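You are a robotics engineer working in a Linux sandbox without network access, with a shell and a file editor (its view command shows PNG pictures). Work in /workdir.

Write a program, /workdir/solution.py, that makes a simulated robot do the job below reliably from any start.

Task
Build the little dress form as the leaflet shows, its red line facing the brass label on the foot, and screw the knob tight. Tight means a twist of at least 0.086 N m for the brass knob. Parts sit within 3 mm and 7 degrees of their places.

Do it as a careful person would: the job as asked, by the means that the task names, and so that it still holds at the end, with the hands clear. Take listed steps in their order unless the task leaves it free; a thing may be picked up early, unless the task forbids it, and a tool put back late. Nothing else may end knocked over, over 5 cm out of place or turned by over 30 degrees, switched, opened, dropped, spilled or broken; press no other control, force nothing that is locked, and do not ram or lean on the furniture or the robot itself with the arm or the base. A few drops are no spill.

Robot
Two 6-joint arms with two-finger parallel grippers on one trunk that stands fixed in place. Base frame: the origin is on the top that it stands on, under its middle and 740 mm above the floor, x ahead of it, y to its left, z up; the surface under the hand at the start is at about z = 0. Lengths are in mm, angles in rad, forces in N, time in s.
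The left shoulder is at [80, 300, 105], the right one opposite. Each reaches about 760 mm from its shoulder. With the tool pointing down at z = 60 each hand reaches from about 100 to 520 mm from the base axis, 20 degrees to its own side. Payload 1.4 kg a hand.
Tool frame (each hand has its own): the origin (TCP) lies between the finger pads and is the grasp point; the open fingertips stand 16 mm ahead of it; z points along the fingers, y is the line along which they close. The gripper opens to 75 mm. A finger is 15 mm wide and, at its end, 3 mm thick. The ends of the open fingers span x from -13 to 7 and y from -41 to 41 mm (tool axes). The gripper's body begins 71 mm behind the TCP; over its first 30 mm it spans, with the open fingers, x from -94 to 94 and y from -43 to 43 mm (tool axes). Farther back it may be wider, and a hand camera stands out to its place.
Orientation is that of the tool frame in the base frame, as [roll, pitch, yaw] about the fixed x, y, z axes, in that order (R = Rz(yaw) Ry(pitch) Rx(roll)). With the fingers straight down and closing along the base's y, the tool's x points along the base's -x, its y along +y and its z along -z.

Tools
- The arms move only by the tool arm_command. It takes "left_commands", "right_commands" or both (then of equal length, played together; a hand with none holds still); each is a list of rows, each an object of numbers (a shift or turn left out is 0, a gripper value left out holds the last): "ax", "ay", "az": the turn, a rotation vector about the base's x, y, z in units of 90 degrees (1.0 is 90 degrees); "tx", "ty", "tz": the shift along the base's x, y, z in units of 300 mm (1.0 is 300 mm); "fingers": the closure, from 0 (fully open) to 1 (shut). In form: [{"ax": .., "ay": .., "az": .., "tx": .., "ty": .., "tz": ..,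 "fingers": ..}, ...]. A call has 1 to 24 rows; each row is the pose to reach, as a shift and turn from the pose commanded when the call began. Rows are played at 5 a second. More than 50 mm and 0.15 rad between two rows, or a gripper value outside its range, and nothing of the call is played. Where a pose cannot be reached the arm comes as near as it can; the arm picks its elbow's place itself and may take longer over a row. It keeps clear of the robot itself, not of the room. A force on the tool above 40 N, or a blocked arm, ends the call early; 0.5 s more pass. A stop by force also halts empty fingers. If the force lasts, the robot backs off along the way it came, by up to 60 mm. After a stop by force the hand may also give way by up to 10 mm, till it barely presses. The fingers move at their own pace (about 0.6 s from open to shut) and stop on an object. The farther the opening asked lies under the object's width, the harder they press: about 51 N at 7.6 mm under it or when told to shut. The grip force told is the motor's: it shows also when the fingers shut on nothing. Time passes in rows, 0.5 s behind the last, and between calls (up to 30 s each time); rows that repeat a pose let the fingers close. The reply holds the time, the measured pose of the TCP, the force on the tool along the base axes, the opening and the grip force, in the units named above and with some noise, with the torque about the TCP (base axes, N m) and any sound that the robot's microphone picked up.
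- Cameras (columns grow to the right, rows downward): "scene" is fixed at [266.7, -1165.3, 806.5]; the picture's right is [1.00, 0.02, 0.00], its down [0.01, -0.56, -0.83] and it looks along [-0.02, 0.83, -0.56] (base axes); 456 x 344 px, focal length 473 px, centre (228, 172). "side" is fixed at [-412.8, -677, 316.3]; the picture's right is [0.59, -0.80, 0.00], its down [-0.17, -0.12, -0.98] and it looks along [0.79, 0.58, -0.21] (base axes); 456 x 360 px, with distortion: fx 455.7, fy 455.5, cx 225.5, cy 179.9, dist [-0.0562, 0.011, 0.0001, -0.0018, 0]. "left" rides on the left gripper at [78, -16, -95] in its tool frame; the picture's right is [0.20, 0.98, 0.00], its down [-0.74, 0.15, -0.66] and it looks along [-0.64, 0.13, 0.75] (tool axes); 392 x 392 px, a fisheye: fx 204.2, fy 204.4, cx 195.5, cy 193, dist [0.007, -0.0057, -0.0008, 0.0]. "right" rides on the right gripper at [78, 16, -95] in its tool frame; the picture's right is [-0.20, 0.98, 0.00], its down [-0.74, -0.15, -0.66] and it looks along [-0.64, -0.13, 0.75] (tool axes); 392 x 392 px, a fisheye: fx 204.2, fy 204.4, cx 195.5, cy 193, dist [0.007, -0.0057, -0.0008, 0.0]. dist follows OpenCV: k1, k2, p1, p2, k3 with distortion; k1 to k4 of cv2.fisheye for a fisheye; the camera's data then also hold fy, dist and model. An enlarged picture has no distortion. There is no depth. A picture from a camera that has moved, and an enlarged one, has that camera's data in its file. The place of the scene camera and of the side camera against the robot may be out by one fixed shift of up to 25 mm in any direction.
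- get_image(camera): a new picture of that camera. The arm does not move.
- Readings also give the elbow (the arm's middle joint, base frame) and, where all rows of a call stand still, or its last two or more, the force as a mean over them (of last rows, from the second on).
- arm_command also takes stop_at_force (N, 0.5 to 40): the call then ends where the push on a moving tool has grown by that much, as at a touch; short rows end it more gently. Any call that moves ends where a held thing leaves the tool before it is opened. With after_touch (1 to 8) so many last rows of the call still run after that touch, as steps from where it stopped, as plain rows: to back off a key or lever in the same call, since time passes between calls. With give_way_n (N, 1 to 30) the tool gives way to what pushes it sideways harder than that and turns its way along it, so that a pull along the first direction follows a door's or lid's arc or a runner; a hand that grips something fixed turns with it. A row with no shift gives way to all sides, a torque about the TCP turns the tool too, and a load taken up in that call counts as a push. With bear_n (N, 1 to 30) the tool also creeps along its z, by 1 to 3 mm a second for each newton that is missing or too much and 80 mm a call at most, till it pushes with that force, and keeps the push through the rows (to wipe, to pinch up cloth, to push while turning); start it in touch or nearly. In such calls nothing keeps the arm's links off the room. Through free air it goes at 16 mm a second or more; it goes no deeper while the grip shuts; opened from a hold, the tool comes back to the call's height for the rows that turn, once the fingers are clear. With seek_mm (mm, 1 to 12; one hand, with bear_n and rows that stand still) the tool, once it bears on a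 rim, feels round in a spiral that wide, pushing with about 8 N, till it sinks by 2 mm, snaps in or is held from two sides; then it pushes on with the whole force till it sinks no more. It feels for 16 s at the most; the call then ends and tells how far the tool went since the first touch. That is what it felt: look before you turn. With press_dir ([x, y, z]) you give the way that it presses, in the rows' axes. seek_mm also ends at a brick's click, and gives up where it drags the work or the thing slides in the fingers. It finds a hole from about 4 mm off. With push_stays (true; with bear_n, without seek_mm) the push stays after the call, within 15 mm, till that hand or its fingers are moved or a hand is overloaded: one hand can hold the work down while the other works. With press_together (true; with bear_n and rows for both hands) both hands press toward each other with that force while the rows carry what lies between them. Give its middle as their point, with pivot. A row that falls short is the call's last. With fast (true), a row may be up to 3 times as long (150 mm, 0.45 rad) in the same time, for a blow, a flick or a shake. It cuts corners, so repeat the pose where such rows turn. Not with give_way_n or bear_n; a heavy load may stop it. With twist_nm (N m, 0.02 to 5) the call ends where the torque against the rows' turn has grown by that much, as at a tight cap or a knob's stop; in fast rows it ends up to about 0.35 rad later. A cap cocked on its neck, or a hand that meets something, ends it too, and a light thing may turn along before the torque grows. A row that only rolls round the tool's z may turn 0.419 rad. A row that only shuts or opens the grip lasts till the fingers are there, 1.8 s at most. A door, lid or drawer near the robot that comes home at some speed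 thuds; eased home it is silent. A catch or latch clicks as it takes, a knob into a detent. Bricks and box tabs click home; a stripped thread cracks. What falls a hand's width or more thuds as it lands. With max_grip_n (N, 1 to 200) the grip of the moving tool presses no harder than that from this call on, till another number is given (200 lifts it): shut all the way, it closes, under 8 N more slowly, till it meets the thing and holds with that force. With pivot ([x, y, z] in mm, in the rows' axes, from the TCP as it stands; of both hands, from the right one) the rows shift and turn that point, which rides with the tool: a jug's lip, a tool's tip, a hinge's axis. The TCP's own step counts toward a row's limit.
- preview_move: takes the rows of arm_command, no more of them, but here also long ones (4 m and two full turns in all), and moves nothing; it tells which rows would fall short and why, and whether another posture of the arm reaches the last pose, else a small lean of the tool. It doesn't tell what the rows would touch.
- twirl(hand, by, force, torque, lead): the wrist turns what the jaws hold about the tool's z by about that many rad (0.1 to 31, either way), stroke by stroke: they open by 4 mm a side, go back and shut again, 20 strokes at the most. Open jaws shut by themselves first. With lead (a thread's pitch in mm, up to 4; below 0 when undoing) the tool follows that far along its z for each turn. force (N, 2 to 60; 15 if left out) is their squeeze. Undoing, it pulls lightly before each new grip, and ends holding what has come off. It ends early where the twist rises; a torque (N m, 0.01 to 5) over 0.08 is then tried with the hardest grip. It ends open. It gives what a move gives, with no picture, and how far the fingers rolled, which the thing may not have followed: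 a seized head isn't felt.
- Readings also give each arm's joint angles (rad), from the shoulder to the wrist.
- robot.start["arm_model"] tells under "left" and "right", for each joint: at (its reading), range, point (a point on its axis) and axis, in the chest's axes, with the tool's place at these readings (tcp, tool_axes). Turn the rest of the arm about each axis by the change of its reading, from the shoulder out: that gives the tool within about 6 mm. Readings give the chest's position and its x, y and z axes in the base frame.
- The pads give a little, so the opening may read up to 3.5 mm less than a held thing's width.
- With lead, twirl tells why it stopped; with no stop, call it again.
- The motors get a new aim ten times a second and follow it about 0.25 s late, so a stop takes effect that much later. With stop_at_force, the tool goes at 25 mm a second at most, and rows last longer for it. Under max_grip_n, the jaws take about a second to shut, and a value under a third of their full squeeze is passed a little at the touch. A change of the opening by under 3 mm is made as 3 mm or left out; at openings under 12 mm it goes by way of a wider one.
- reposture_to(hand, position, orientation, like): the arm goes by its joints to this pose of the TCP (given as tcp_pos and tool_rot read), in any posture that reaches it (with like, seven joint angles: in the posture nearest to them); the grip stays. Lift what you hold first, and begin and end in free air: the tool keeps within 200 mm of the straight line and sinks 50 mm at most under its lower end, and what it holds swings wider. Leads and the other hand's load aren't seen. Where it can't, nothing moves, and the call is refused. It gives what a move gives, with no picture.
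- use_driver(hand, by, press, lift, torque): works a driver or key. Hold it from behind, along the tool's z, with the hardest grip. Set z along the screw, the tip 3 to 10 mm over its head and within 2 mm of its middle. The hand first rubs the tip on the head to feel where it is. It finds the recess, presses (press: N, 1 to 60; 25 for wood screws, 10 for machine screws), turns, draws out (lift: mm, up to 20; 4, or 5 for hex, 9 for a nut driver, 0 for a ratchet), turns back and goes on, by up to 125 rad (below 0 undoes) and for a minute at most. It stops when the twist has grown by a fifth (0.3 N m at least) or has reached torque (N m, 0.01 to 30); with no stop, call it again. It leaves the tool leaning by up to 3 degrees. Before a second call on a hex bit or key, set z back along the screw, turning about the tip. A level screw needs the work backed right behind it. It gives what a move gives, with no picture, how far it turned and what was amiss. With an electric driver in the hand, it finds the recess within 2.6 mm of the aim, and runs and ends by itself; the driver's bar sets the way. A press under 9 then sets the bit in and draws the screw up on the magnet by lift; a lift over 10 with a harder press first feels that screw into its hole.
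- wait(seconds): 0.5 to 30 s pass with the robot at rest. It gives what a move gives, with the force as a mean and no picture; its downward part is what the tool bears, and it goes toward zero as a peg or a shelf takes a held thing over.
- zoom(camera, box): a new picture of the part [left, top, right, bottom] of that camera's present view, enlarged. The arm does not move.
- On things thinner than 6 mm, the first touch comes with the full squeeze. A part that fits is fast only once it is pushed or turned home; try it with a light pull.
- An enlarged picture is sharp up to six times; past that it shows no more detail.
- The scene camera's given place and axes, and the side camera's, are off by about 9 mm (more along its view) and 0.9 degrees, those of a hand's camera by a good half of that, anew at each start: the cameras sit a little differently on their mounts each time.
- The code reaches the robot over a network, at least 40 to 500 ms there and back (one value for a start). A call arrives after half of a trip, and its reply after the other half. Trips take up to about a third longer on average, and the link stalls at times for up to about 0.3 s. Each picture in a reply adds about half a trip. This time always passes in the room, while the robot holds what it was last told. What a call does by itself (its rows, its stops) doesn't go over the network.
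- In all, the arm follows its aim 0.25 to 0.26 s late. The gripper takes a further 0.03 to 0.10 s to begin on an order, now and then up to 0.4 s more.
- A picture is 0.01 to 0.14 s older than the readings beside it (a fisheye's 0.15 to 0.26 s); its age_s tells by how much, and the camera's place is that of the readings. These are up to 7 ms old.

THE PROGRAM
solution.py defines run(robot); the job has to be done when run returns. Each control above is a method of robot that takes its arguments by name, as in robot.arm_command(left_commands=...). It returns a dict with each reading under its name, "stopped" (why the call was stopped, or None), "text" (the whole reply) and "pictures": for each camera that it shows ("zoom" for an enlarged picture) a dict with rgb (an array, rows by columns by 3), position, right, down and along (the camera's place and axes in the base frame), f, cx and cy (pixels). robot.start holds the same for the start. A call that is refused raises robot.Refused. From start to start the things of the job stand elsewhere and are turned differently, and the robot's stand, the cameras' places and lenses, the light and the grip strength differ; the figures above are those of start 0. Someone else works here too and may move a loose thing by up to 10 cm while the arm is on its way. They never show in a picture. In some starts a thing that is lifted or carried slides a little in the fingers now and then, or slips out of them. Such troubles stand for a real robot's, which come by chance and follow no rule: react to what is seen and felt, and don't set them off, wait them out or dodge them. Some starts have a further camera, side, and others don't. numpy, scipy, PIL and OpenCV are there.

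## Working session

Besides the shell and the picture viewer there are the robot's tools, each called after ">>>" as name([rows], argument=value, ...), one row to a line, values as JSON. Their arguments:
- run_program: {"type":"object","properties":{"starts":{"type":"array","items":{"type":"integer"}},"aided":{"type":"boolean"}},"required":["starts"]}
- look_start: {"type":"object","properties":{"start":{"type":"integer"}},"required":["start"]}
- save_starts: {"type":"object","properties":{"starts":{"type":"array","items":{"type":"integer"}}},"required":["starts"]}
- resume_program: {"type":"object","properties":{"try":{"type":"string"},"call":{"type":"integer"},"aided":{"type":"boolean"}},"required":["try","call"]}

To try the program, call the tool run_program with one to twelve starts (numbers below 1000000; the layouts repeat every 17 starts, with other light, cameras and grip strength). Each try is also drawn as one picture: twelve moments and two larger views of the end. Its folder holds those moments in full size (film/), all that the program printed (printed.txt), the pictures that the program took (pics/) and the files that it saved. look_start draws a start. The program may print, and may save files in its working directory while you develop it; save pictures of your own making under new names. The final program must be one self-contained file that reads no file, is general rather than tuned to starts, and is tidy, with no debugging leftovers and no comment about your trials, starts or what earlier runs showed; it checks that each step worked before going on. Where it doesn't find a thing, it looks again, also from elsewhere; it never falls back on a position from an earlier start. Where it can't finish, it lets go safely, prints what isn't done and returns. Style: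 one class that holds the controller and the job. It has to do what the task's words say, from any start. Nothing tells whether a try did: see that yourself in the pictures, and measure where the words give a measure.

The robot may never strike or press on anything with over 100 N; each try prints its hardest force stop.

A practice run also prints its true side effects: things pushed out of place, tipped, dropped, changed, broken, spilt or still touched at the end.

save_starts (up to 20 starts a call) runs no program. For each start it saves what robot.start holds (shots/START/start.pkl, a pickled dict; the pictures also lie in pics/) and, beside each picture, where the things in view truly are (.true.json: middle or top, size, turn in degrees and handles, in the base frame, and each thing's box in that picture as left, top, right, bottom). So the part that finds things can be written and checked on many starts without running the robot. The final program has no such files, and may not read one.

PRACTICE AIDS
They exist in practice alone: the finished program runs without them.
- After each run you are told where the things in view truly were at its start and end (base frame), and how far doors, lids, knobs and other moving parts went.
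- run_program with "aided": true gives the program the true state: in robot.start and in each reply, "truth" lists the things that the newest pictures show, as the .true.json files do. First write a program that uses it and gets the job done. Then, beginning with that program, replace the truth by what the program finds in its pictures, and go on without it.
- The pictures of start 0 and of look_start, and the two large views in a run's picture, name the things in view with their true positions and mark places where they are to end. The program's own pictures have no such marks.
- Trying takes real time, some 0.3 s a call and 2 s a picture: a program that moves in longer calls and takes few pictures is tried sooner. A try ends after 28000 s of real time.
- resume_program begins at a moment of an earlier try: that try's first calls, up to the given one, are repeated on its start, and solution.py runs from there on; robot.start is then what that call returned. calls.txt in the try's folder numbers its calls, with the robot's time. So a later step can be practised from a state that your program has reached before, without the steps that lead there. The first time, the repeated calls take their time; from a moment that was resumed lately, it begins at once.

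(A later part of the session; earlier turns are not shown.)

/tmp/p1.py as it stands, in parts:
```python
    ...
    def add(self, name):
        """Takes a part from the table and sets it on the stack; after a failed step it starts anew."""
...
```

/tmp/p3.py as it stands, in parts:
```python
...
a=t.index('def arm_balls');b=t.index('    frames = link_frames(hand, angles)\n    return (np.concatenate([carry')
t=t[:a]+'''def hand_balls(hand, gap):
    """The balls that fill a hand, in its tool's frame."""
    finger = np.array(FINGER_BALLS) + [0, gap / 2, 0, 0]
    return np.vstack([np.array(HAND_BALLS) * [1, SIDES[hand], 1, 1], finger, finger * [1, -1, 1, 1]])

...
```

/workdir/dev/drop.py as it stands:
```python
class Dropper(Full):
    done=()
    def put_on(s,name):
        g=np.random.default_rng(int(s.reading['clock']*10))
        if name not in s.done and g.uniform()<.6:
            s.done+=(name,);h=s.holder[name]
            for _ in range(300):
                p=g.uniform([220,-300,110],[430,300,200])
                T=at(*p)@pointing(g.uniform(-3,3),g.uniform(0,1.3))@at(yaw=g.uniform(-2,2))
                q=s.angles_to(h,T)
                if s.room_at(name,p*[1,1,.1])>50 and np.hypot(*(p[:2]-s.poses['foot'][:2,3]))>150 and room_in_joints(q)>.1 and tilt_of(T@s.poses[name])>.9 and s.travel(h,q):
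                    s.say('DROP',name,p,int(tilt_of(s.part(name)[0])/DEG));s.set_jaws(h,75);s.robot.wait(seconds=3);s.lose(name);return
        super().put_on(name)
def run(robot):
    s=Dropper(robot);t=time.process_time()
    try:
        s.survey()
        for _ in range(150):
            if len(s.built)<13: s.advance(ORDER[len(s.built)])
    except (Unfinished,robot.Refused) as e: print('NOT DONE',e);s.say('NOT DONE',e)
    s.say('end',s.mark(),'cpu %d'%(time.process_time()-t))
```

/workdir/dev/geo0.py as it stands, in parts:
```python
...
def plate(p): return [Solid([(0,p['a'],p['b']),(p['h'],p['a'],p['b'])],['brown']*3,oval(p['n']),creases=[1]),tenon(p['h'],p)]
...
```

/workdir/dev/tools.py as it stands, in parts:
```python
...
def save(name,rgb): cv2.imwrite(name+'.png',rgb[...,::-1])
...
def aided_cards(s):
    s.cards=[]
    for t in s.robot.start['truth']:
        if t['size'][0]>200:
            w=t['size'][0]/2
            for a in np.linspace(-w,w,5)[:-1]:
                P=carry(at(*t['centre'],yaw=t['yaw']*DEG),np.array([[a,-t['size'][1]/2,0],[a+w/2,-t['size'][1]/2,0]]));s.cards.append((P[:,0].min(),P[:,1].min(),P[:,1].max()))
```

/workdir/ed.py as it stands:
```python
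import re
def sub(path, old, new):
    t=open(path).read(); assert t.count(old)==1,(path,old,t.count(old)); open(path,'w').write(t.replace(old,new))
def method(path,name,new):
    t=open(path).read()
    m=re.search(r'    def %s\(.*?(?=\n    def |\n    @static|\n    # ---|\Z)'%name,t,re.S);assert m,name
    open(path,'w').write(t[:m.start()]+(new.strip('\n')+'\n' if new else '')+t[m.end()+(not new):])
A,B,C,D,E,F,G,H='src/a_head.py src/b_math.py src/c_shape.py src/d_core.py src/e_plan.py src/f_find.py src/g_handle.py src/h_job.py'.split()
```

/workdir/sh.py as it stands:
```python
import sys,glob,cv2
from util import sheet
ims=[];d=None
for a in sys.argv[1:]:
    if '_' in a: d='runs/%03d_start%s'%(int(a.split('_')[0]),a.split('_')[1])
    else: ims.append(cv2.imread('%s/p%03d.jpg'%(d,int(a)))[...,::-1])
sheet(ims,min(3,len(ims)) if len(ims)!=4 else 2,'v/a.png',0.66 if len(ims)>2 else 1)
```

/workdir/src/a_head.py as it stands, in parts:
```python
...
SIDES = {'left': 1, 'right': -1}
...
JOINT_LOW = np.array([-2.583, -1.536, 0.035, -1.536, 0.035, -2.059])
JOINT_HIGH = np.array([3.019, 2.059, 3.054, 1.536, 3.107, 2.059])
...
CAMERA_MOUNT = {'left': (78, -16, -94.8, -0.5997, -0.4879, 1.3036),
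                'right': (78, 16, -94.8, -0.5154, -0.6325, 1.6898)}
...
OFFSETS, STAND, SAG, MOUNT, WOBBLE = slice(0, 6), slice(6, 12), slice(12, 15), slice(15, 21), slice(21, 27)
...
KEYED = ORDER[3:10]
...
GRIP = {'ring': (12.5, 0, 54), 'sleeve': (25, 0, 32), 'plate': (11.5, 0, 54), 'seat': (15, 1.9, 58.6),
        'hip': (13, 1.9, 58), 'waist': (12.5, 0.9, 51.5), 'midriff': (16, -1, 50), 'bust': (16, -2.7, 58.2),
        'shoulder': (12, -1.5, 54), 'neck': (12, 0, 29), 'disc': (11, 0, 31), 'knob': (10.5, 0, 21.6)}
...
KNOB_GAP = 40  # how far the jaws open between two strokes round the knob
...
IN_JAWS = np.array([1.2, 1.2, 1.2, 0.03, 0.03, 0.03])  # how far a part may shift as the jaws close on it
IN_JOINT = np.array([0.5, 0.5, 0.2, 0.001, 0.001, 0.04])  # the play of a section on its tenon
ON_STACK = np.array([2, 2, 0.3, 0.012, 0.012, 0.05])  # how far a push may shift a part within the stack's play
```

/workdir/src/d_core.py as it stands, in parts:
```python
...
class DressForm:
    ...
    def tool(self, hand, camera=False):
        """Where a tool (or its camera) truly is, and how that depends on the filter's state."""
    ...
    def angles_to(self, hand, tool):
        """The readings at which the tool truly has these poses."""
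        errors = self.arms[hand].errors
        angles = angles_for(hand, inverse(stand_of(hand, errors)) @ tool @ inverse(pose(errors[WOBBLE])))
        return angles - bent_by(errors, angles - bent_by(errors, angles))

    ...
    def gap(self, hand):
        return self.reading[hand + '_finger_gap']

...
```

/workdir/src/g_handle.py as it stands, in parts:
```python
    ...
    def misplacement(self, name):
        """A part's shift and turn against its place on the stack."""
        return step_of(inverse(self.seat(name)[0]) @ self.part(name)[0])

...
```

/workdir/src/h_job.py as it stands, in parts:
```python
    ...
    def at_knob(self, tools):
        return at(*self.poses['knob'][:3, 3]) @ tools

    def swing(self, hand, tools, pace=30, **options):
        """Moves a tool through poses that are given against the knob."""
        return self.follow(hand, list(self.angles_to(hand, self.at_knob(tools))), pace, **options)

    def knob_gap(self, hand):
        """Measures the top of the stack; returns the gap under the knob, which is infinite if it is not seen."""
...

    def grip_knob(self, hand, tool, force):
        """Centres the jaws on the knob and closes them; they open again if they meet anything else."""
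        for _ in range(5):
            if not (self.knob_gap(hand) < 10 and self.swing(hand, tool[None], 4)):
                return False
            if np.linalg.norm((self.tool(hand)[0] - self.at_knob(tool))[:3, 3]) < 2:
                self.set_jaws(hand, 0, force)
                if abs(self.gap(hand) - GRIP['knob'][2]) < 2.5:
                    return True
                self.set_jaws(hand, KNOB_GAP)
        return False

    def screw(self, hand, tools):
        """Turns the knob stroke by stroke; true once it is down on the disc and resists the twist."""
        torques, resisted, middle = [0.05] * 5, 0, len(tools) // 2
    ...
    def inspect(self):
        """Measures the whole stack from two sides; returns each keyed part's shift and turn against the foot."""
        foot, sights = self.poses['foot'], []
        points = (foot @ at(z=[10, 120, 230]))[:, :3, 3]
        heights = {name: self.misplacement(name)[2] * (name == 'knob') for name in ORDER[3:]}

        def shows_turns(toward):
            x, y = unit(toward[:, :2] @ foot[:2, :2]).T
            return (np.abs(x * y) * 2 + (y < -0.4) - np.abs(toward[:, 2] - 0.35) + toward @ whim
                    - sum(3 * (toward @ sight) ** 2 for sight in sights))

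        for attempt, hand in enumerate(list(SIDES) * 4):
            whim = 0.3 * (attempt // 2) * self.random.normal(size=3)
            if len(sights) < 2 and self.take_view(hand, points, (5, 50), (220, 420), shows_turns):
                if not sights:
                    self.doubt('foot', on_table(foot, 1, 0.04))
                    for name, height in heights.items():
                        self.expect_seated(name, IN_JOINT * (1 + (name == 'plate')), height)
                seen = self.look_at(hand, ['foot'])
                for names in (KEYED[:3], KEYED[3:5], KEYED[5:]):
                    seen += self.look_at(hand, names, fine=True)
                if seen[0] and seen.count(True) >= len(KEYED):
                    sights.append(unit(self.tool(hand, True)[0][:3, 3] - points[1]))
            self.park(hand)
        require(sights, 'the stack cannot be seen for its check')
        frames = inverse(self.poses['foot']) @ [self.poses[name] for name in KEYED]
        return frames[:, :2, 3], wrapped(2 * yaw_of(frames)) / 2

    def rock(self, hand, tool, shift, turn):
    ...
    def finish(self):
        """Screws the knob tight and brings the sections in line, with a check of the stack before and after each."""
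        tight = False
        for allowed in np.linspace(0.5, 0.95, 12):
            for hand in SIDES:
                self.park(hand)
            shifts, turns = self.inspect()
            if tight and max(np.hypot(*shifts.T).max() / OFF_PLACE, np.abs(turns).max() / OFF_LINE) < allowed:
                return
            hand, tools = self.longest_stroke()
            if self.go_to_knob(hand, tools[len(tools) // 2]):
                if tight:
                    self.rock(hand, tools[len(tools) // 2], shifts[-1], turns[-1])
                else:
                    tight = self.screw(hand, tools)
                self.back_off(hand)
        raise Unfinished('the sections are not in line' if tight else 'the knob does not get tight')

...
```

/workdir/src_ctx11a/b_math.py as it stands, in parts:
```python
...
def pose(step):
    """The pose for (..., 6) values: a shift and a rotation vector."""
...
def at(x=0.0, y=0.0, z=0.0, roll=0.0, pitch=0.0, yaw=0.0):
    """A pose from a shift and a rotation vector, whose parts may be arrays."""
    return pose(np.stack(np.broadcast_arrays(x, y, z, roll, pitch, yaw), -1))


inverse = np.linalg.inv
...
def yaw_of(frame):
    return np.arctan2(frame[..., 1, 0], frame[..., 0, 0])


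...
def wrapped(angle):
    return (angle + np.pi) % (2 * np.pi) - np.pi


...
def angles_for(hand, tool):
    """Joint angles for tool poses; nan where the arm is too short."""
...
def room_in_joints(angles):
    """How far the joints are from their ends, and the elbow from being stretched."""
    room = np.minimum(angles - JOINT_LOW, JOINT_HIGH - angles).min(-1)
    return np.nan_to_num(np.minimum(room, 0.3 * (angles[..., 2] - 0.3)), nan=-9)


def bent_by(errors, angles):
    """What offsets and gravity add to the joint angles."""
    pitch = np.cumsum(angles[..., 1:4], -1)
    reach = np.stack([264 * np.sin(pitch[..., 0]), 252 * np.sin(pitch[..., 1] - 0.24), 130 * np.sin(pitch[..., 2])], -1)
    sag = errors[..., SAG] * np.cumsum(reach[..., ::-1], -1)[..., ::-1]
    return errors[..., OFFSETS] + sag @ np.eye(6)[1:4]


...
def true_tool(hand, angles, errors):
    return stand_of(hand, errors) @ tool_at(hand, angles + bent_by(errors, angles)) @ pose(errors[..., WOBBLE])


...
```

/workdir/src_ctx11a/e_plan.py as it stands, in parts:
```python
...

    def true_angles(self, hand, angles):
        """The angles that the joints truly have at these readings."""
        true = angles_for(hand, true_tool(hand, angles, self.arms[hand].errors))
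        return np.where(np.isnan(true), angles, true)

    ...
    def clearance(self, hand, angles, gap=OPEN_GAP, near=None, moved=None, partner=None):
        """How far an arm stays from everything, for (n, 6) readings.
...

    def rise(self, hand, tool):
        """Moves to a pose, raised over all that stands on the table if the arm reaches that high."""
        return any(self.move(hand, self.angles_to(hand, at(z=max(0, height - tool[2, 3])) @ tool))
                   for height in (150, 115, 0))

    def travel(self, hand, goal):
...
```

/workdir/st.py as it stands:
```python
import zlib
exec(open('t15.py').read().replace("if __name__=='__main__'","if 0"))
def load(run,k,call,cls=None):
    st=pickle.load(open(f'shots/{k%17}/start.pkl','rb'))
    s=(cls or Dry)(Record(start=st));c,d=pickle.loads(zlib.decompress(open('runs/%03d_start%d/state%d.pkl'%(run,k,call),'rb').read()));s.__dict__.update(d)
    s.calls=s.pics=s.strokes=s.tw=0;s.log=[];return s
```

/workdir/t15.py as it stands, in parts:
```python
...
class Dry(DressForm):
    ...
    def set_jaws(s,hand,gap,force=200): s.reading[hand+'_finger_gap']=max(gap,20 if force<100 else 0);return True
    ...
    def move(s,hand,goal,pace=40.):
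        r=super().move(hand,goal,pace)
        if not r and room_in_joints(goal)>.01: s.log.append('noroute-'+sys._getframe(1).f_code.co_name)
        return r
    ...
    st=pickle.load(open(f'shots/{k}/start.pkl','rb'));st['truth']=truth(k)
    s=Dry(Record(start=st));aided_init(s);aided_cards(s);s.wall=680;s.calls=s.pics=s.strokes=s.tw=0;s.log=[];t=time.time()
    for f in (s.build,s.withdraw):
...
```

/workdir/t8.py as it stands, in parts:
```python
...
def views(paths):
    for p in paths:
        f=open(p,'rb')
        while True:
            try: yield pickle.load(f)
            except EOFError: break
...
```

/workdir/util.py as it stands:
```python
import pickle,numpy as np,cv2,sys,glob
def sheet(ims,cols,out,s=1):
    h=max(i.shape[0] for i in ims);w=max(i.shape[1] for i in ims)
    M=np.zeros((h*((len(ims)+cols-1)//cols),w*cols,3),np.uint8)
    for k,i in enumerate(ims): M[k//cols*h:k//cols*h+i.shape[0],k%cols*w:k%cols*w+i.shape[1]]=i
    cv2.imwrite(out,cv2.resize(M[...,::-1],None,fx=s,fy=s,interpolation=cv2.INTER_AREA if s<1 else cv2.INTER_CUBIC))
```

```bash
cd /workdir && for k in 53 65 66 67 68 70; do echo == $k; ./lg 59 $k | grep -B6 -m1 'grip_knob FAILED' | cut -c1-100; done; echo; ./lg 59 67 | sed -n '/ 91 /,/ 200 /p' | head -40
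```

```text
== 53
  2122  rock right #1544
  2122   knob_gap 0.03 [327.46 233.74 281.59] [ 1.74 -0.66  8.31]
  2124   knob_gap -0.05 [327.01 233.68 281.61] [ 2.64  0.38 12.96]
  2125   knob_gap -0.00 [327.21 233.51 281.68] [ 1.23  0.46 11.28]
  2126   knob_gap -0.01 [327.45 233.16 281.75] [0.95 0.64 9.91]
  2128   knob_gap 0.02 [327.74 233.44 281.78] [ 0.8  -0.09  8.36]
  2129   grip_knob FAILED right
== 65
  1517   stroke 2 3 5 4 5 5 7 4 3 F [-1.1, -0.2, -0.3]
  1520   knob_gap 5.44 [392.1  106.21 286.73] [-0.3  -1.02 14.14]
  1521   knob_gap 5.48 [392.26 105.6  286.75] [-0.91 -0.13  9.58]
  1522   knob_gap 5.14 [391.88 105.34 286.46] [ 0.23  0.6  15.93]
  1524   knob_gap 5.24 [391.85 105.36 286.53] [ 0.09 -1.24 15.57]
  1525   knob_gap 5.41 [391.96 105.18 286.67] [-1.01 -0.24  8.97]
  1527   grip_knob FAILED left
== 66
  1656   stroke 3 4 5 2 4 4 4 9 3 F [0.5, -3.3, 0.4]
  1659   knob_gap 3.00 [271.99 116.29 284.45] [-0.13  0.3  10.49]
  1661   knob_gap 2.57 [272.29 115.97 284.03] [ 0.95  1.93 14.74]
  1663   knob_gap 2.81 [271.84 115.77 284.29] [-0.88 -1.59  8.21]
  1665   knob_gap 2.75 [271.77 115.89 284.23] [1.2  0.23 9.81]
  1667   knob_gap 2.23 [272.11 115.51 283.77] [ 0.74  1.47 15.02]
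  1669   grip_knob FAILED right
== 67
  1289   stroke 2 5 0 4 2 4 5 2 F [-1.1, -1.1, -1.5]
  1292   knob_gap 6.05 [372.96 243.25 287.68] [ 2.11 -3.28 13.64]
  1293   knob_gap 6.08 [373.22 243.03 287.68] [-1.33  0.43 10.34]
  1295   knob_gap 6.06 [373.23 242.63 287.89] [ 0.29  0.93 14.45]
  1296   knob_gap 6.07 [373.54 243.08 287.82] [ 0.23 -2.43 14.06]
  1298   knob_gap 6.09 [373.22 243.18 287.91] [ 0.26 -2.11 11.61]
  1299   grip_knob FAILED left
== 68
  2105   stroke 6 3 6 2 2 5 2 1 4 F [-2.3, 1.0, -0.3]
  2108   knob_gap 0.32 [ 352.46 -128.75  281.65] [ 0.36 -0.28 12.17]
  2110   knob_gap 0.38 [ 352.72 -128.51  281.68] [-0.05  0.9  10.85]
  2112   knob_gap 0.37 [ 352.67 -128.24  281.64] [-0.42 -2.58 13.51]
  2114   knob_gap 0.34 [ 352.62 -128.36  281.62] [-0.27  0.54 10.22]
  2116   knob_gap 0.35 [ 352.67 -128.31  281.61] [-0.52  1.13 10.45]
  2117   grip_knob FAILED left
== 70
  1500   stroke 6 5 6 6 3 1 6 6 5 F [-0.3, -3.9, -0.4]
  1504   knob_gap 5.03 [315.75 233.53 286.64] [ 0.76 -0.97 12.08]
  1506   knob_gap 4.95 [316.05 233.06 286.59] [ 2.56  1.19 10.88]
  1508   knob_gap 4.90 [315.8  233.05 286.54] [ 0.48  0.76 10.52]
  1510   knob_gap 4.79 [316.01 232.99 286.42] [-0.13  0.25  9.6 ]
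  1512   knob_gap 4.72 [316.25 233.04 286.38] [-0.79 -0.3  15.88]
  1513   grip_knob FAILED right

    91  TRUE ring  [ 465.97 -100.     -0.04] ([493.0, -152.0, 9.0], -8.0, 'tilt', 0)
    91  lose ring #71
    91  confirm FAILED left ring
    94 pick FAILED ring
   102 arrive left [-6.33 -5.68  6.06]
   106 arrive right [-4.34  1.74 -7.31]
   106 plan ring #78 [ 490.3  -154.76    0.  ] left tilt 42 w 54 score 0.93 stack False
   106 pick ring #78
   114  move FAILED left
   121  STOPPED stopped in row 9 (left hand): the force on the tool passed its limit at 40 N (the readings are from after the
   122  move FAILED left
   123  arrive left [  0.17   5.99 -17.74]
   123  TRUE plate  [ 411.41 -210.64    0.  ] ([416.0, -207.0, 11.0], -91.0, 'tilt', 0)
   123  lose plate #88
   123  TRUE ring  [ 490.3  -154.76    0.  ] ([493.0, -152.0, 9.0], -8.0, 'tilt', 0)
   123  lose ring #89
   123 pick FAILED ring
   123 move FAILED left
   123 move FAILED left
   136 arrive left [-1.38 -1.05 10.66]
   140 arrive right [ 0.59 -1.57 -7.7 ]
   140 plan ring #100 [ 489.58 -155.      0.  ] left tilt 42 w 54 score 0.94 stack False
   140 pick ring #100
   150  move FAILED left
   157  arrive left [ -6.38  -0.89 -12.91]
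   157  TRUE plate  [ 410.88 -210.88    0.  ] ([416.0, -207.0, 11.0], -91.0, 'tilt', 0)
   157  lose plate #109
   157  TRUE ring  [ 489.58 -155.      0.  ] ([493.0, -152.0, 9.0], -8.0, 'tilt', 0)
   157  lose ring #110
   157 pick FAILED ring
   157 move FAILED left
   157 move FAILED left
   162 arrive left [-1.38  1.22 -8.59]
   177 arrive right [ 1.34  0.96 -7.67]
   177 plan ring #124 [ 489.49 -155.22    0.  ] left tilt 45 w 54 score 0.95 stack False
   177 pick ring #124
   184  move FAILED left
   191  arrive left [ -4.75   1.8  -10.34]
   193  arrive left [ -0.88   3.26 -15.17]
   200  gap 47.3 3.7
```

```bash
cd /workdir && sed -n '/106 pick ring/,/ 200 /p' runs/059_start67/log.txt | cut -c1-200 | head -40; sed -n 78,90p runs/059_start67/calls.txt | cut -c1-250; grep -n "stopped in row" runs/059_start67/log.txt | head -2 | cut -c1-500
```

```text
   106 pick ring #78
   114  move FAILED left
   121  STOPPED stopped in row 9 (left hand): the force on the tool passed its limit at 40 N (the readings are from after the stop); the commanded pose is now the measured one
   122  move FAILED left
   123  arrive left [  0.17   5.99 -17.74]
        p042 l !plat 0.07 !ring 0.04
        p043 l !plat 0.08
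        p044 l !ring 0.09
   123  TRUE plate  [ 411.41 -210.64    0.  ] ([416.0, -207.0, 11.0], -91.0, 'tilt', 0)
   123  lose plate #88
   123  TRUE ring  [ 490.3  -154.76    0.  ] ([493.0, -152.0, 9.0], -8.0, 'tilt', 0)
   123  lose ring #89
        p045 l <ring 183,240 q0.00 t0>
        p046 l <plat 408,-129 q0.27 t0>
       p047 l <ring 462,-99 q0.43 t0>
       p048 l <ring 501,-123 q0.53 t0>
   123 pick FAILED ring
   123 move FAILED left
   123 move FAILED left
   136 arrive left [-1.38 -1.05 10.66]
   140 arrive right [ 0.59 -1.57 -7.7 ]
       p049 r wais 0.85 hip 0.94 knob 0.91
       p050 r <plat 411,-222 q0.99 t0>
       p051 r <ring 480,-165 q0.99 t0>
   140 plan ring #100 [ 489.58 -155.      0.  ] left tilt 42 w 54 score 0.94 stack False
   140 pick ring #100
   150  move FAILED left
   157  arrive left [ -6.38  -0.89 -12.91]
        p052 l !plat 0.64 !ring 0.33
        p053 l !plat 0.66
        p054 l !ring 0.42
   157  TRUE plate  [ 410.88 -210.88    0.  ] ([416.0, -207.0, 11.0], -91.0, 'tilt', 0)
   157  lose plate #109
   157  TRUE ring  [ 489.58 -155.      0.  ] ([493.0, -152.0, 9.0], -8.0, 'tilt', 0)
   157  lose ring #110
        p055 l <plat 423,-210 q0.71 t0>
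       p056 l <ring 504,-162 q0.50 t0> <ring 516,-189 q0.46 t0>
       p057 l <ring 591,-225 q0.17 t0>
   157 pick FAILED ring
   157 move FAILED left
78 106.8 s zoom
79 112.3 s arm_command
80 113.5 s arm_command
81 118.4 s arm_command
82 120.8 s arm_command
83 121.6 s reposture_to
84 123.0 s arm_command
85 123.1 s get_image
86 123.7 s zoom
87 124.0 s zoom
88 124.4 s get_image
89 125.1 s get_image
90 125.8 s zoom
57:   121  STOPPED stopped in row 9 (left hand): the force on the tool passed its limit at 40 N (the readings are from after the stop); the commanded pose is now the measured one
113:   203  STOPPED stopped in row 2 (left hand): the held thing left the tool; the commanded pose is now the measured one
```

```bash
cd /workdir && python sh.py 59_67 42 52 && cat > t30.py <<'EOF'
exec(open('st.py').read())
np.set_printoptions(precision=2,suppress=True,linewidth=200)
for c in (78,88,100,109,124):
    s=load(59,67,c);a=s.arms['left']
    print(c,a.angles,'true',s.true_angles('left',a.angles),s.tool('left')[0][:3,3],'\n  err',a.errors[:12],'clear',s.clearance('left',a.angles[None]), 'right',s.arms['right'].angles)
EOF
python t30.py; ls runs/059_start67/film
```

```text
78 [-0.74 -0.47  1.34  0.96  1.58 -0.02] true [-0.61 -0.48  1.39  1.03  1.72  0.05] [260.32 469.31 408.3 ] 
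  err [  0.01   0.02  -0.04   0.14   0.03   0.02  20.45  -1.91 -13.9    0.01  -0.02  -0.  ] clear [57.62] right [0.64 0.35 1.41 1.17 2.11 0.98]
88 [ 0.77  0.92  0.89  0.53  1.34 -0.2 ] true [ 0.77  1.05  0.68  0.74  1.38 -0.21] [ 487.52 -143.51   41.45] 
  err [  0.01   0.02  -0.04   0.14   0.03   0.02  20.45  -1.91 -13.9    0.01  -0.02  -0.  ] clear [12.3] right [-0.75 -0.45  1.34  0.95  1.57 -0.  ]
100 [-0.76 -0.46  1.34  0.93  1.56 -0.  ] true [-0.63 -0.47  1.39  1.    1.7   0.06] [265.45 473.75 412.79] 
  err [  0.01   0.02  -0.04   0.14   0.03   0.02  20.46  -1.97 -13.88   0.01  -0.02  -0.  ] clear [57.73] right [ 0.12  0.3   1.52  0.93  1.12 -0.94]
109 [ 0.79  0.99  0.51  0.82  1.35 -0.2 ] true [ 0.79  0.99  0.51  0.82  1.39 -0.21] [ 480.27 -150.63  102.09] 
  err [  0.01   0.02  -0.04   0.14   0.03   0.02  20.46  -1.97 -13.88   0.01  -0.02  -0.  ] clear [60.51] right [-0.76 -0.46  1.35  0.96  1.57  0.  ]
124 [-0.75 -0.46  1.35  0.95  1.57  0.  ] true [-0.63 -0.46  1.4   1.03  1.71  0.07] [265.64 473.67 402.35] 
  err [  0.01   0.02  -0.04   0.14   0.03   0.02  20.48  -1.91 -13.89   0.01  -0.02  -0.  ] clear [57.83] right [-0.04 -0.07  1.95  0.72  1.25 -0.21]
00_0s.png
01_53s.png
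02_125s.png
03_182s.png
04_287s.png
05_548s.png
06_676s.png
07_926s.png
08_1142s.png
09_1408s.png
10_1922s.png
11_2130s.png
```

View /workdir/v/a.png

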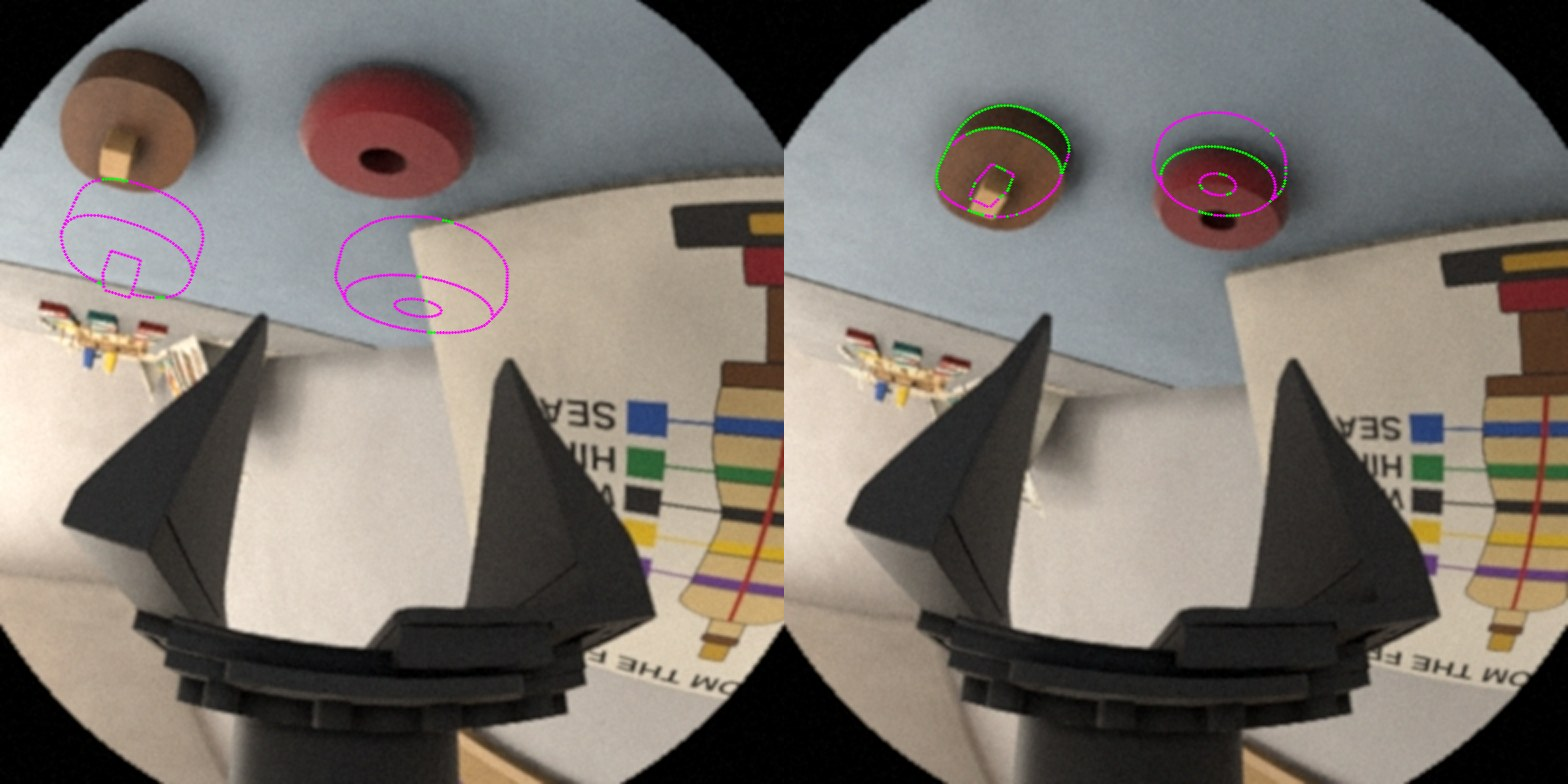

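```bash
cd /workdir && cat > t31.py <<'EOF'
import sys,re,json,glob,os
exec(open('st.py').read())
R=[]
for d in sorted(glob.glob('runs/059_*')+glob.glob('runs/052_*')+glob.glob('runs/048_*')):
    calls=[l.split() for l in open(d+'/calls.txt')];zs=[int(c[0]) for c in calls if c[-1]=='zoom']
    fs=sorted(int(f.split('/')[-1].split('_')[0]) for f in glob.glob(d+'/pics/*_zoom.png'))
    if len(fs)!=len(zs): print('skip',d);continue
    num=dict(zip(zs,fs));last=max(int(f.split('state')[1][:-4]) for f in glob.glob(d+'/state*'))
    arms=pickle.loads(zlib.decompress(open(d+'/state%d.pkl'%last,'rb').read()))[1]['arms']
    f=open(d+'/views.pkl','rb');done=set()
    while True:
        try: call,name,shape,hand,held,frame,cov,bl,tab,lee,q,ch=pickle.load(f)
        except EOFError: break
        if held or call in done or call not in num: continue
        done.add(call)
        j=json.load(open('%s/pics/%03d_zoom.json'%(d,num[call])));cam=at(*j['position']);cam[:3,:3]=Rotation.from_matrix(np.array([j['right'],j['down'],j['along']]).T).as_matrix()
        a=angles_for(hand,cam@inverse(pose(CAMERA_MOUNT[hand])));e=arms[hand].errors
        b=a+bent_by(e,a);t=angles_for(hand,true_tool(hand,a,e))
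        R.append([int(d[5:8]),int(d.split('start')[1]),call,b[2]-.24,(b-t)[2],np.abs(b-t).max(),np.linalg.norm(ch[:3]),q])
R=np.array(R);np.save('t31.npy',R);np.set_printoptions(precision=2,suppress=True,linewidth=200)
rho=np.nan_to_num(R[:,4]/R[:,3],nan=9)
for lo,hi in zip([-9,-.5,-.3,-.2,-.1,.05,.1,.15,.2,.25,.3,.5],[-.5,-.3,-.2,-.1,.05,.1,.15,.2,.25,.3,.5,10]):
    m=(rho>lo)&(rho<=hi)
    if m.any(): print(lo,hi,m.sum(),'chg med %.1f p90 %.1f max %.1f'%(*np.percentile(R[m,6],[50,90,100]),),'bad %d'%(R[m,7]<.7).sum())
print(R[rho>.2])
EOF
python t31.py
```

```text
-9 -0.5 5 chg med 1.7 p90 10.7 max 16.4 bad 1
-0.5 -0.3 14 chg med 0.8 p90 1.3 max 10.4 bad 0
-0.3 -0.2 18 chg med 0.6 p90 1.0 max 2.1 bad 1
-0.2 -0.1 102 chg med 1.1 p90 2.1 max 16.8 bad 2
-0.1 0.05 7517 chg med 0.8 p90 2.0 max 53.2 bad 211
0.05 0.1 253 chg med 1.0 p90 3.2 max 19.4 bad 20
0.1 0.15 58 chg med 1.1 p90 8.0 max 24.5 bad 7
0.15 0.2 23 chg med 1.4 p90 5.1 max 18.1 bad 0
0.2 0.25 15 chg med 1.4 p90 2.5 max 5.7 bad 0
0.25 0.3 11 chg med 0.9 p90 1.4 max 2.4 bad 0
0.3 0.5 15 chg med 1.0 p90 1.8 max 3.1 bad 2
0.5 10 57 chg med 0.8 p90 2.2 max 23.0 bad 3
[[  48.     42.    786.      0.16    0.04    0.04    2.58    0.95]
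 [  48.     43.    285.      0.47    0.11    0.11    0.81    0.99]
 [  48.     43.    298.      0.92    0.28    0.28    1.12    0.96]
 [  48.     43.    301.      1.04    0.26    0.26    0.68    0.96]
 [  48.     50.    923.      0.53    0.27    0.27    2.79    0.72]
 [  48.     50.    926.      0.66    0.21    0.21    1.69    0.76]
 [  52.     55.    728.      0.26    0.09    0.09    1.58    0.97]
 [  52.     55.    745.      0.27    0.09    0.09    0.72    0.95]
 [  52.     55.    753.      0.27    0.09    0.09    0.47    0.96]
 [  52.     56.    705.      0.26    0.09    0.09    0.97    0.99]
 [  52.     59.    444.      0.51    0.16    0.16    1.82    0.97]
 [  52.     59.    454.      0.51    0.16    0.16    0.34    0.96]
 [  52.     59.    467.      0.51    0.16    0.16    0.29    0.96]
 [  52.     59.    477.      0.51    0.17    0.17    0.21    0.96]
 [  52.     59.    482.      0.51    0.17    0.17    0.11    0.9 ]
 [  52.     59.    489.      0.51    0.17    0.17    0.44    0.95]
 [  52.     59.    592.      0.42    0.11    0.11    1.44    0.92]
 [  52.     59.    730.      0.37    0.09    0.09    0.9     0.8 ]
 [  52.     59.    771.      0.35    0.09    0.09    1.13    1.  ]
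 [  52.     59.    828.      0.35    0.1     0.1     0.52    0.99]
 [  52.     59.    860.      0.33    0.09    0.09    1.17    0.99]
 [  52.     61.    311.       nan     nan     nan    1.43    0.97]
 [  52.     64.    530.      0.26     nan     nan    0.66    0.96]
 [  52.     64.    535.      0.26     nan     nan    0.3     0.9 ]
 [  52.     64.    542.      0.26     nan     nan    0.42    0.93]
 [  59.     59.    507.      0.6     0.12    0.12    2.39    0.98]
 [  59.     59.    522.      0.57    0.13    0.13    1.79    0.98]
 [  59.     59.    528.      0.57    0.13    0.13    1.37    0.95]
 [  59.     59.    538.      0.56    0.13    0.13    1.17    0.98]
 [  59.     59.    545.      0.51    0.13    0.13    0.78    0.91]
 [  59.     59.    555.      0.75    0.18    0.18    1.74    0.96]
 [  59.     59.    601.      0.59    0.15    0.15    0.91    0.82]
 [  59.     59.    602.      0.59    0.15    0.15    0.06    0.79]
 [  59.     59.    647.      0.38    0.21    0.21    0.52    0.88]
 [  59.     59.    659.      0.51    0.11    0.11    1.24    0.8 ]
 [  59.     59.    744.      0.28     nan     nan    0.96    1.  ]
 [  59.     59.    751.      0.49    0.12    0.12    1.35    0.98]
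 [  59.     59.    757.      0.51    0.11    0.11    1.43    0.98]
 [  59.     59.    768.      0.5     0.12    0.12    1.39    0.97]
 [  59.     59.    800.      0.34    0.21    0.21    0.43    0.98]
 [  59.     66.    135.       nan     nan     nan    0.79    0.87]
 [  59.     66.    160.       nan     nan     nan    0.47    0.89]
 [  59.     66.    183.       nan     nan     nan    0.92    0.88]
 [  59.     66.    193.       nan     nan     nan    0.45    0.88]
 [  59.     66.    203.       nan     nan     nan    1.34    0.98]
 [  59.     66.    227.       nan     nan     nan    2.23    0.97]
 [  59.     66.    234.       nan     nan     nan    1.13    0.98]
 [  59.     66.    242.       nan     nan     nan    0.72    0.99]
 [  59.     66.    255.       nan     nan     nan    0.64    0.98]
 [  59.     66.    260.       nan     nan     nan    0.61    0.99]
 [  59.     66.    268.       nan     nan     nan    0.31    1.  ]
 [  59.     66.    296.       nan     nan     nan    0.72    0.98]
 [  59.     66.    318.       nan     nan     nan    0.43    1.  ]
 [  59.     66.    324.       nan     nan     nan    0.39    0.99]
 [  59.     66.    334.       nan     nan     nan    0.39    1.  ]
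 [  59.     66.    344.       nan     nan     nan    0.12    0.97]
 [  59.     66.    374.       nan     nan     nan    0.78    0.83]
 [  59.     66.    383.       nan     nan     nan    1.03    0.82]
 [  59.     66.    393.       nan     nan     nan    0.54    0.83]
 [  59.     66.    404.       nan     nan     nan    0.69    0.82]
 [  59.     66.    412.       nan     nan     nan    0.88    0.69]
 [  59.     66.    464.       nan     nan     nan    0.27    0.9 ]
 [  59.     66.    471.       nan     nan     nan    0.92    0.92]
 [  59.     66.    478.       nan     nan     nan    0.45    0.9 ]
 [  59.     66.    486.       nan     nan     nan    0.94    0.88]
 [  59.     66.    511.       nan     nan     nan    1.78    0.96]
 [  59.     66.    530.       nan     nan     nan    0.44    0.98]
 [  59.     66.    533.       nan     nan     nan    0.46    0.99]
 [  59.     66.    541.       nan     nan     nan    1.86    0.99]
 [  59.     66.    594.       nan     nan     nan    1.95    0.94]
 [  59.     66.    613.       nan     nan     nan    1.99    0.92]
 [  59.     66.    619.       nan     nan     nan    1.59    0.93]
 [  59.     66.    627.       nan     nan     nan    1.99    0.89]
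 [  59.     66.    679.       nan     nan     nan    0.51    0.92]
 [  59.     66.    690.       nan     nan     nan    0.68    0.9 ]
 [  59.     66.    697.       nan     nan     nan    1.74    0.84]
 [  59.     66.    719.       nan     nan     nan    1.04    1.  ]
 [  59.     66.    736.       nan     nan     nan    0.8     0.98]
 [  59.     66.    744.       nan     nan     nan    2.1     0.95]
 [  59.     66.    766.       nan     nan     nan    1.05    0.97]
 [  59.     66.    780.       nan     nan     nan    0.78    1.  ]
 [  59.     66.    787.       nan     nan     nan    1.47    0.99]
 [  59.     66.    808.       nan     nan     nan    0.46    0.99]
 [  59.     66.    816.       nan     nan     nan    0.8     0.98]
 [  59.     66.    827.       nan     nan     nan    0.8     0.99]
 [  59.     66.    834.       nan     nan     nan    6.08    0.97]
 [  59.     67.     86.      0.63    0.22    0.22    1.23    0.08]
 [  59.     67.     87.      0.64    0.22    0.22    1.09    0.09]
 [  59.     67.    107.      0.28     nan     nan   23.02    0.66]
 [  59.     67.    108.      0.28     nan     nan   15.01    0.42]
 [  59.     67.    131.      0.77    0.17    0.17    5.7     0.99]
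 [  59.     67.    444.      0.73    0.16    0.16    0.49    0.98]
 [  59.     67.    778.      0.52    0.31    0.31    5.13    0.84]
 [  59.     67.    781.      0.65    0.22    0.22    3.12    0.82]
 [  59.     68.   1311.      0.71    0.2     0.2     2.36    0.91]
 [  59.     68.   1312.      0.71    0.2     0.2     0.35    0.96]
 [  59.     68.   1313.      0.71    0.2     0.2     0.43    0.99]
 [  59.     68.   1314.      0.71    0.2     0.2     0.94    0.99]]
```

```bash
cd /workdir && grep -n room_in_joints src/*.py dev/*.py t15.py | cut -c1-170; cat sim.py | head -40
```

```text
src/b_math.py:104:def room_in_joints(angles):
src/e_plan.py:74:            stops = stops[room_in_joints(stops) > 0.03]
src/e_plan.py:87:        way = self.route(hand, goal) if room_in_joints(goal) > 0.01 else None
src/e_plan.py:117:        return room_in_joints(way).min() > 0.005 and self.follow(hand, way, pace, **options)
src/e_plan.py:127:        return room_in_joints(goal) > 0.005 and self.follow(hand, [back, back, goal], 6, learn=learn)
src/e_plan.py:132:        score = ((room_in_joints(angles).min(-1) - 0.03) / 0.15).clip(0, 1)
src/e_plan.py:158:        able = np.flatnonzero(room_in_joints(angles) > 0.06)
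src/g_handle.py:297:        room = room_in_joints(self.angles_to(hand, stops @ inverse(self.poses[name])))
dev/drop.py:11:                if s.room_at(name,p*[1,1,.1])>50 and np.hypot(*(p[:2]-s.poses['foot'][:2,3]))>150 and room_in_joints(q)>.1 and tilt_of(T@s.poses[name])>.9 
dev/tools.py:33:    if room_in_joints(q)<.02: return False
dev/tools.py:37:    if room_in_joints(q).min()<.02: print('unreachable line',h,T[:3,3],q[-1]);return False
dev/x3.py:4:_room=room_in_joints
dev/x3.py:6:    global room_in_joints
dev/x3.py:18:        room_in_joints=band;points=np.array([[s.random.uniform(250,450),s.random.uniform(-50,250),10]])
dev/y3.py:10:        room=np.minimum(room_in_joints(qa),room_in_joints(qb).min(1));print(roll,bend,'feasible',(room>.1).sum())
t15.py:27:        if not r and room_in_joints(goal)>.01: s.log.append('noroute-'+sys._getframe(1).f_code.co_name)
import pickle,json,glob,sys,time
exec(''.join(open(f).read() for f in sorted(glob.glob('src/[a-z]_*.py'))));exec(open('dev/tools.py').read())
def truth(k):
    T={}
    for f in glob.glob(f'shots/{k}/pics/*.true.json'):
        for t in json.load(open(f))['things']: T[t['name']]=t
    return list(T.values())
def fake(k):
    st=pickle.load(open(f'shots/{k}/start.pkl','rb'));st['truth']=truth(k)
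    s=DressForm(Record(start=st));aided_init(s);aided_cards(s)
    return s
```

```bash
cd /workdir && cat > e17.py <<'EOF'
from ed import *
import re
sub(B,'''def room_in_joints(angles):
    """How far the joints are from their ends, and the elbow from being stretched."""
    room = np.minimum(angles - JOINT_LOW, JOINT_HIGH - angles).min(-1)
    return np.nan_to_num(np.minimum(room, 0.3 * (angles[..., 2] - 0.3)), nan=-9)


''','')
sub(E,'''    def true_angles(self''','''    def joint_room(self, hand, angles):
        """How far the joints are from their ends, and the elbow from being stretched.

        Where the arm truly reaches farther than it reads, it is stretched sooner and its readings go astray.
        """
        x, y, z = self.arms[hand].errors[STAND][:3]
        bearing, lean = -SIDES[hand] * angles[..., 0], angles[..., 1] + angles[..., 2] / 2 - 0.12
        farther = (x * np.cos(bearing) + y * np.sin(bearing)) * np.sin(lean) + z * np.cos(lean)
        bend = angles[..., 2] - 0.3 - np.sqrt(np.maximum(farther, 0) / 40)
        room = np.minimum(angles - JOINT_LOW, JOINT_HIGH - angles).min(-1)
        return np.nan_to_num(np.minimum(room, 0.3 * bend), nan=-9)

    def true_angles(self''')
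for f in (E,G):
    t=open(f).read().replace('room_in_joints(','self.joint_room(hand, ');open(f,'w').write(t)
method(E,'rise','''    def rise(self, hand, tool):
        """Moves to a pose, raised over all that stands on the table if the arm reaches that high with ease."""
        goals = self.angles_to(hand, at(z=np.maximum(0, np.array([150, 115, 0]) - tool[2, 3])) @ tool)
        return any(self.move(hand, goal) for goal in goals[self.joint_room(hand, goals) > [0.03, 0.03, 0]])
''')
sub('t15.py','room_in_joints(goal)','s.joint_room(hand,goal)')
t=open('dev/drop.py').read().replace('room_in_joints(q)','s.joint_room(hand,q)');open('dev/drop.py','w').write(t)
sub('t15.py',"aided_cards(s);s.wall=680;","aided_cards(s);s.wall=680;[a.errors.__setitem__(slice(6,9),eval(os.environ.get('SH','[0,0,0]'))) for a in s.arms.values()];")
sub('t15.py',"import sys\n","import sys,os\n")
sub(A,"IN_JOINT = np.array([0.5, 0.5, 0.2, 0.001, 0.001, 0.04])  # the play of a section on its tenon","ON_POST = np.array([0.25, 0.25, 0.2, 0.003, 0.003, 0.06])  # the play of the plate\nON_TENON = np.array([0.25, 0.25, 0.1, 0.0003, 0.0003, 0.03])  # the play of a section")
sub(H,"IN_JOINT * (1 + (name == 'plate')), height)","ON_POST if name == 'plate' else ON_TENON, height)")
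sub(H,"""        frames = inverse(self.poses['foot']) @ [self.poses[name] for name in KEYED]
        return frames[:, :2, 3], wrapped(2 * yaw_of(frames)) / 2
""","""        plate, frames = self.misplacement('plate'), inverse(self.poses['plate']) @ [self.poses[n] for n in KEYED]
        return plate[:2] + frames[:, :2, 3], plate[5] + yaw_of(frames)
""")
sub(H,"np.linspace(0.5, 0.95, 12)","np.linspace(0.58, 0.95, 12)")
method(H,'grip_knob','''    def grip_knob(self, hand, tool, force):
        """Centres the jaws on the knob and closes them; they open again if they meet anything else."""
        for allowed in np.linspace(1, 1.4, 10):
            if self.knob_gap(hand) > 10:
                break
            miss = (inverse(self.at_knob(tool)) @ self.tool(hand)[0])[:3, 3]
            if np.abs(miss / [2.5, 1.2, 2.2]).max() < allowed:
                self.set_jaws(hand, 0, force)
                if abs(self.gap(hand) - GRIP['knob'][2]) < 2.5:
                    return True
                self.set_jaws(hand, KNOB_GAP)
            self.swing(hand, tool[None], 4)
        return False
''')
EOF
PYTHONPATH=. python e17.py; grep -n "hand" dev/drop.py | head -5; ./ev29 | grep rms; cat > dry <<'EOF'
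#!/bin/bash
export OMP_NUM_THREADS=1; python t15.py 0 1 2 3 4 5 6 7 > a.txt 2>&1 & python t15.py 8 9 10 11 12 13 14 15 16 > b.txt 2>&1; wait; cat a.txt b.txt | sed -E 's/ [a-z]{4}:(0\.[6-9].|1\.00)//g; s/ [a-z]{4}>:0\.[5-9].//g; s/ insp//g'
EOF
chmod +x dry; SH='[25,0,-10]' ./dry
```

```text
11:                if s.room_at(name,p*[1,1,.1])>50 and np.hypot(*(p[:2]-s.poses['foot'][:2,3]))>150 and s.joint_room(hand,q)>.1 and tilt_of(T@s.poses[name])>.9 and s.travel(h,q):
35 rms [2.22 1.54 1.06 0.85 1.2 ] max [8.3 3.7 1.7 1.5 2. ]
31 rms [3.2  2.62 1.32 1.21 1.14] max [11.9  4.8  3.1  2.   1.9]
0 309 211 20s l20 l20
1 101 78 6s mid:0.00 NOT DONE neither hand can bring the midriff to the stack
2 309 211 25s knol>:0.23 r19 r19
3 284 199 23s midl>:0.48 busl:0.46 shor>:0.43 shol:0.52 necl:0.34 disl:0.27 r19 r19
4 19 12 1s sle:0.00 NOT DONE neither hand can bring the sleeve to the stack
5 285 199 23s shor>:0.43 shor:0.52 necr:0.21 disr:0.23 r19 r19
6 307 204 21s noroute-travel hipr:0.53 NOWATCH NOWATCH necl:0.33 disl>:0.26 disl:0.27 knol>:0.36 NOWATCH r20 r20
7 283 199 19s busl:0.56 shor>:0.44 shol:0.53 knor>:0.35 l19 l19
8 294 205 23s slel:0.30 busl>:0.34 necl:0.37 disl:0.26 l19 l19
9 285 199 21s rinr>:0.13 shor:0.50 l20 l20
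10 291 195 23s noroute-travel shor>:0.44 shor:0.53 NOWATCH necr:0.48 NOWATCH disl>:0.42 disr:0.51 NOWATCH NOWATCH r20 r20
11 284 199 26s l19 l19
12 297 205 20s l20 l20
13 306 211 22s shor>:0.40 shol:0.48 knol>:0.45 r20 r20
14 287 199 20s wail:0.57 shol:0.47 l20 l20
15 286 199 15s r19 r19
16 323 219 23s l17 l17
```

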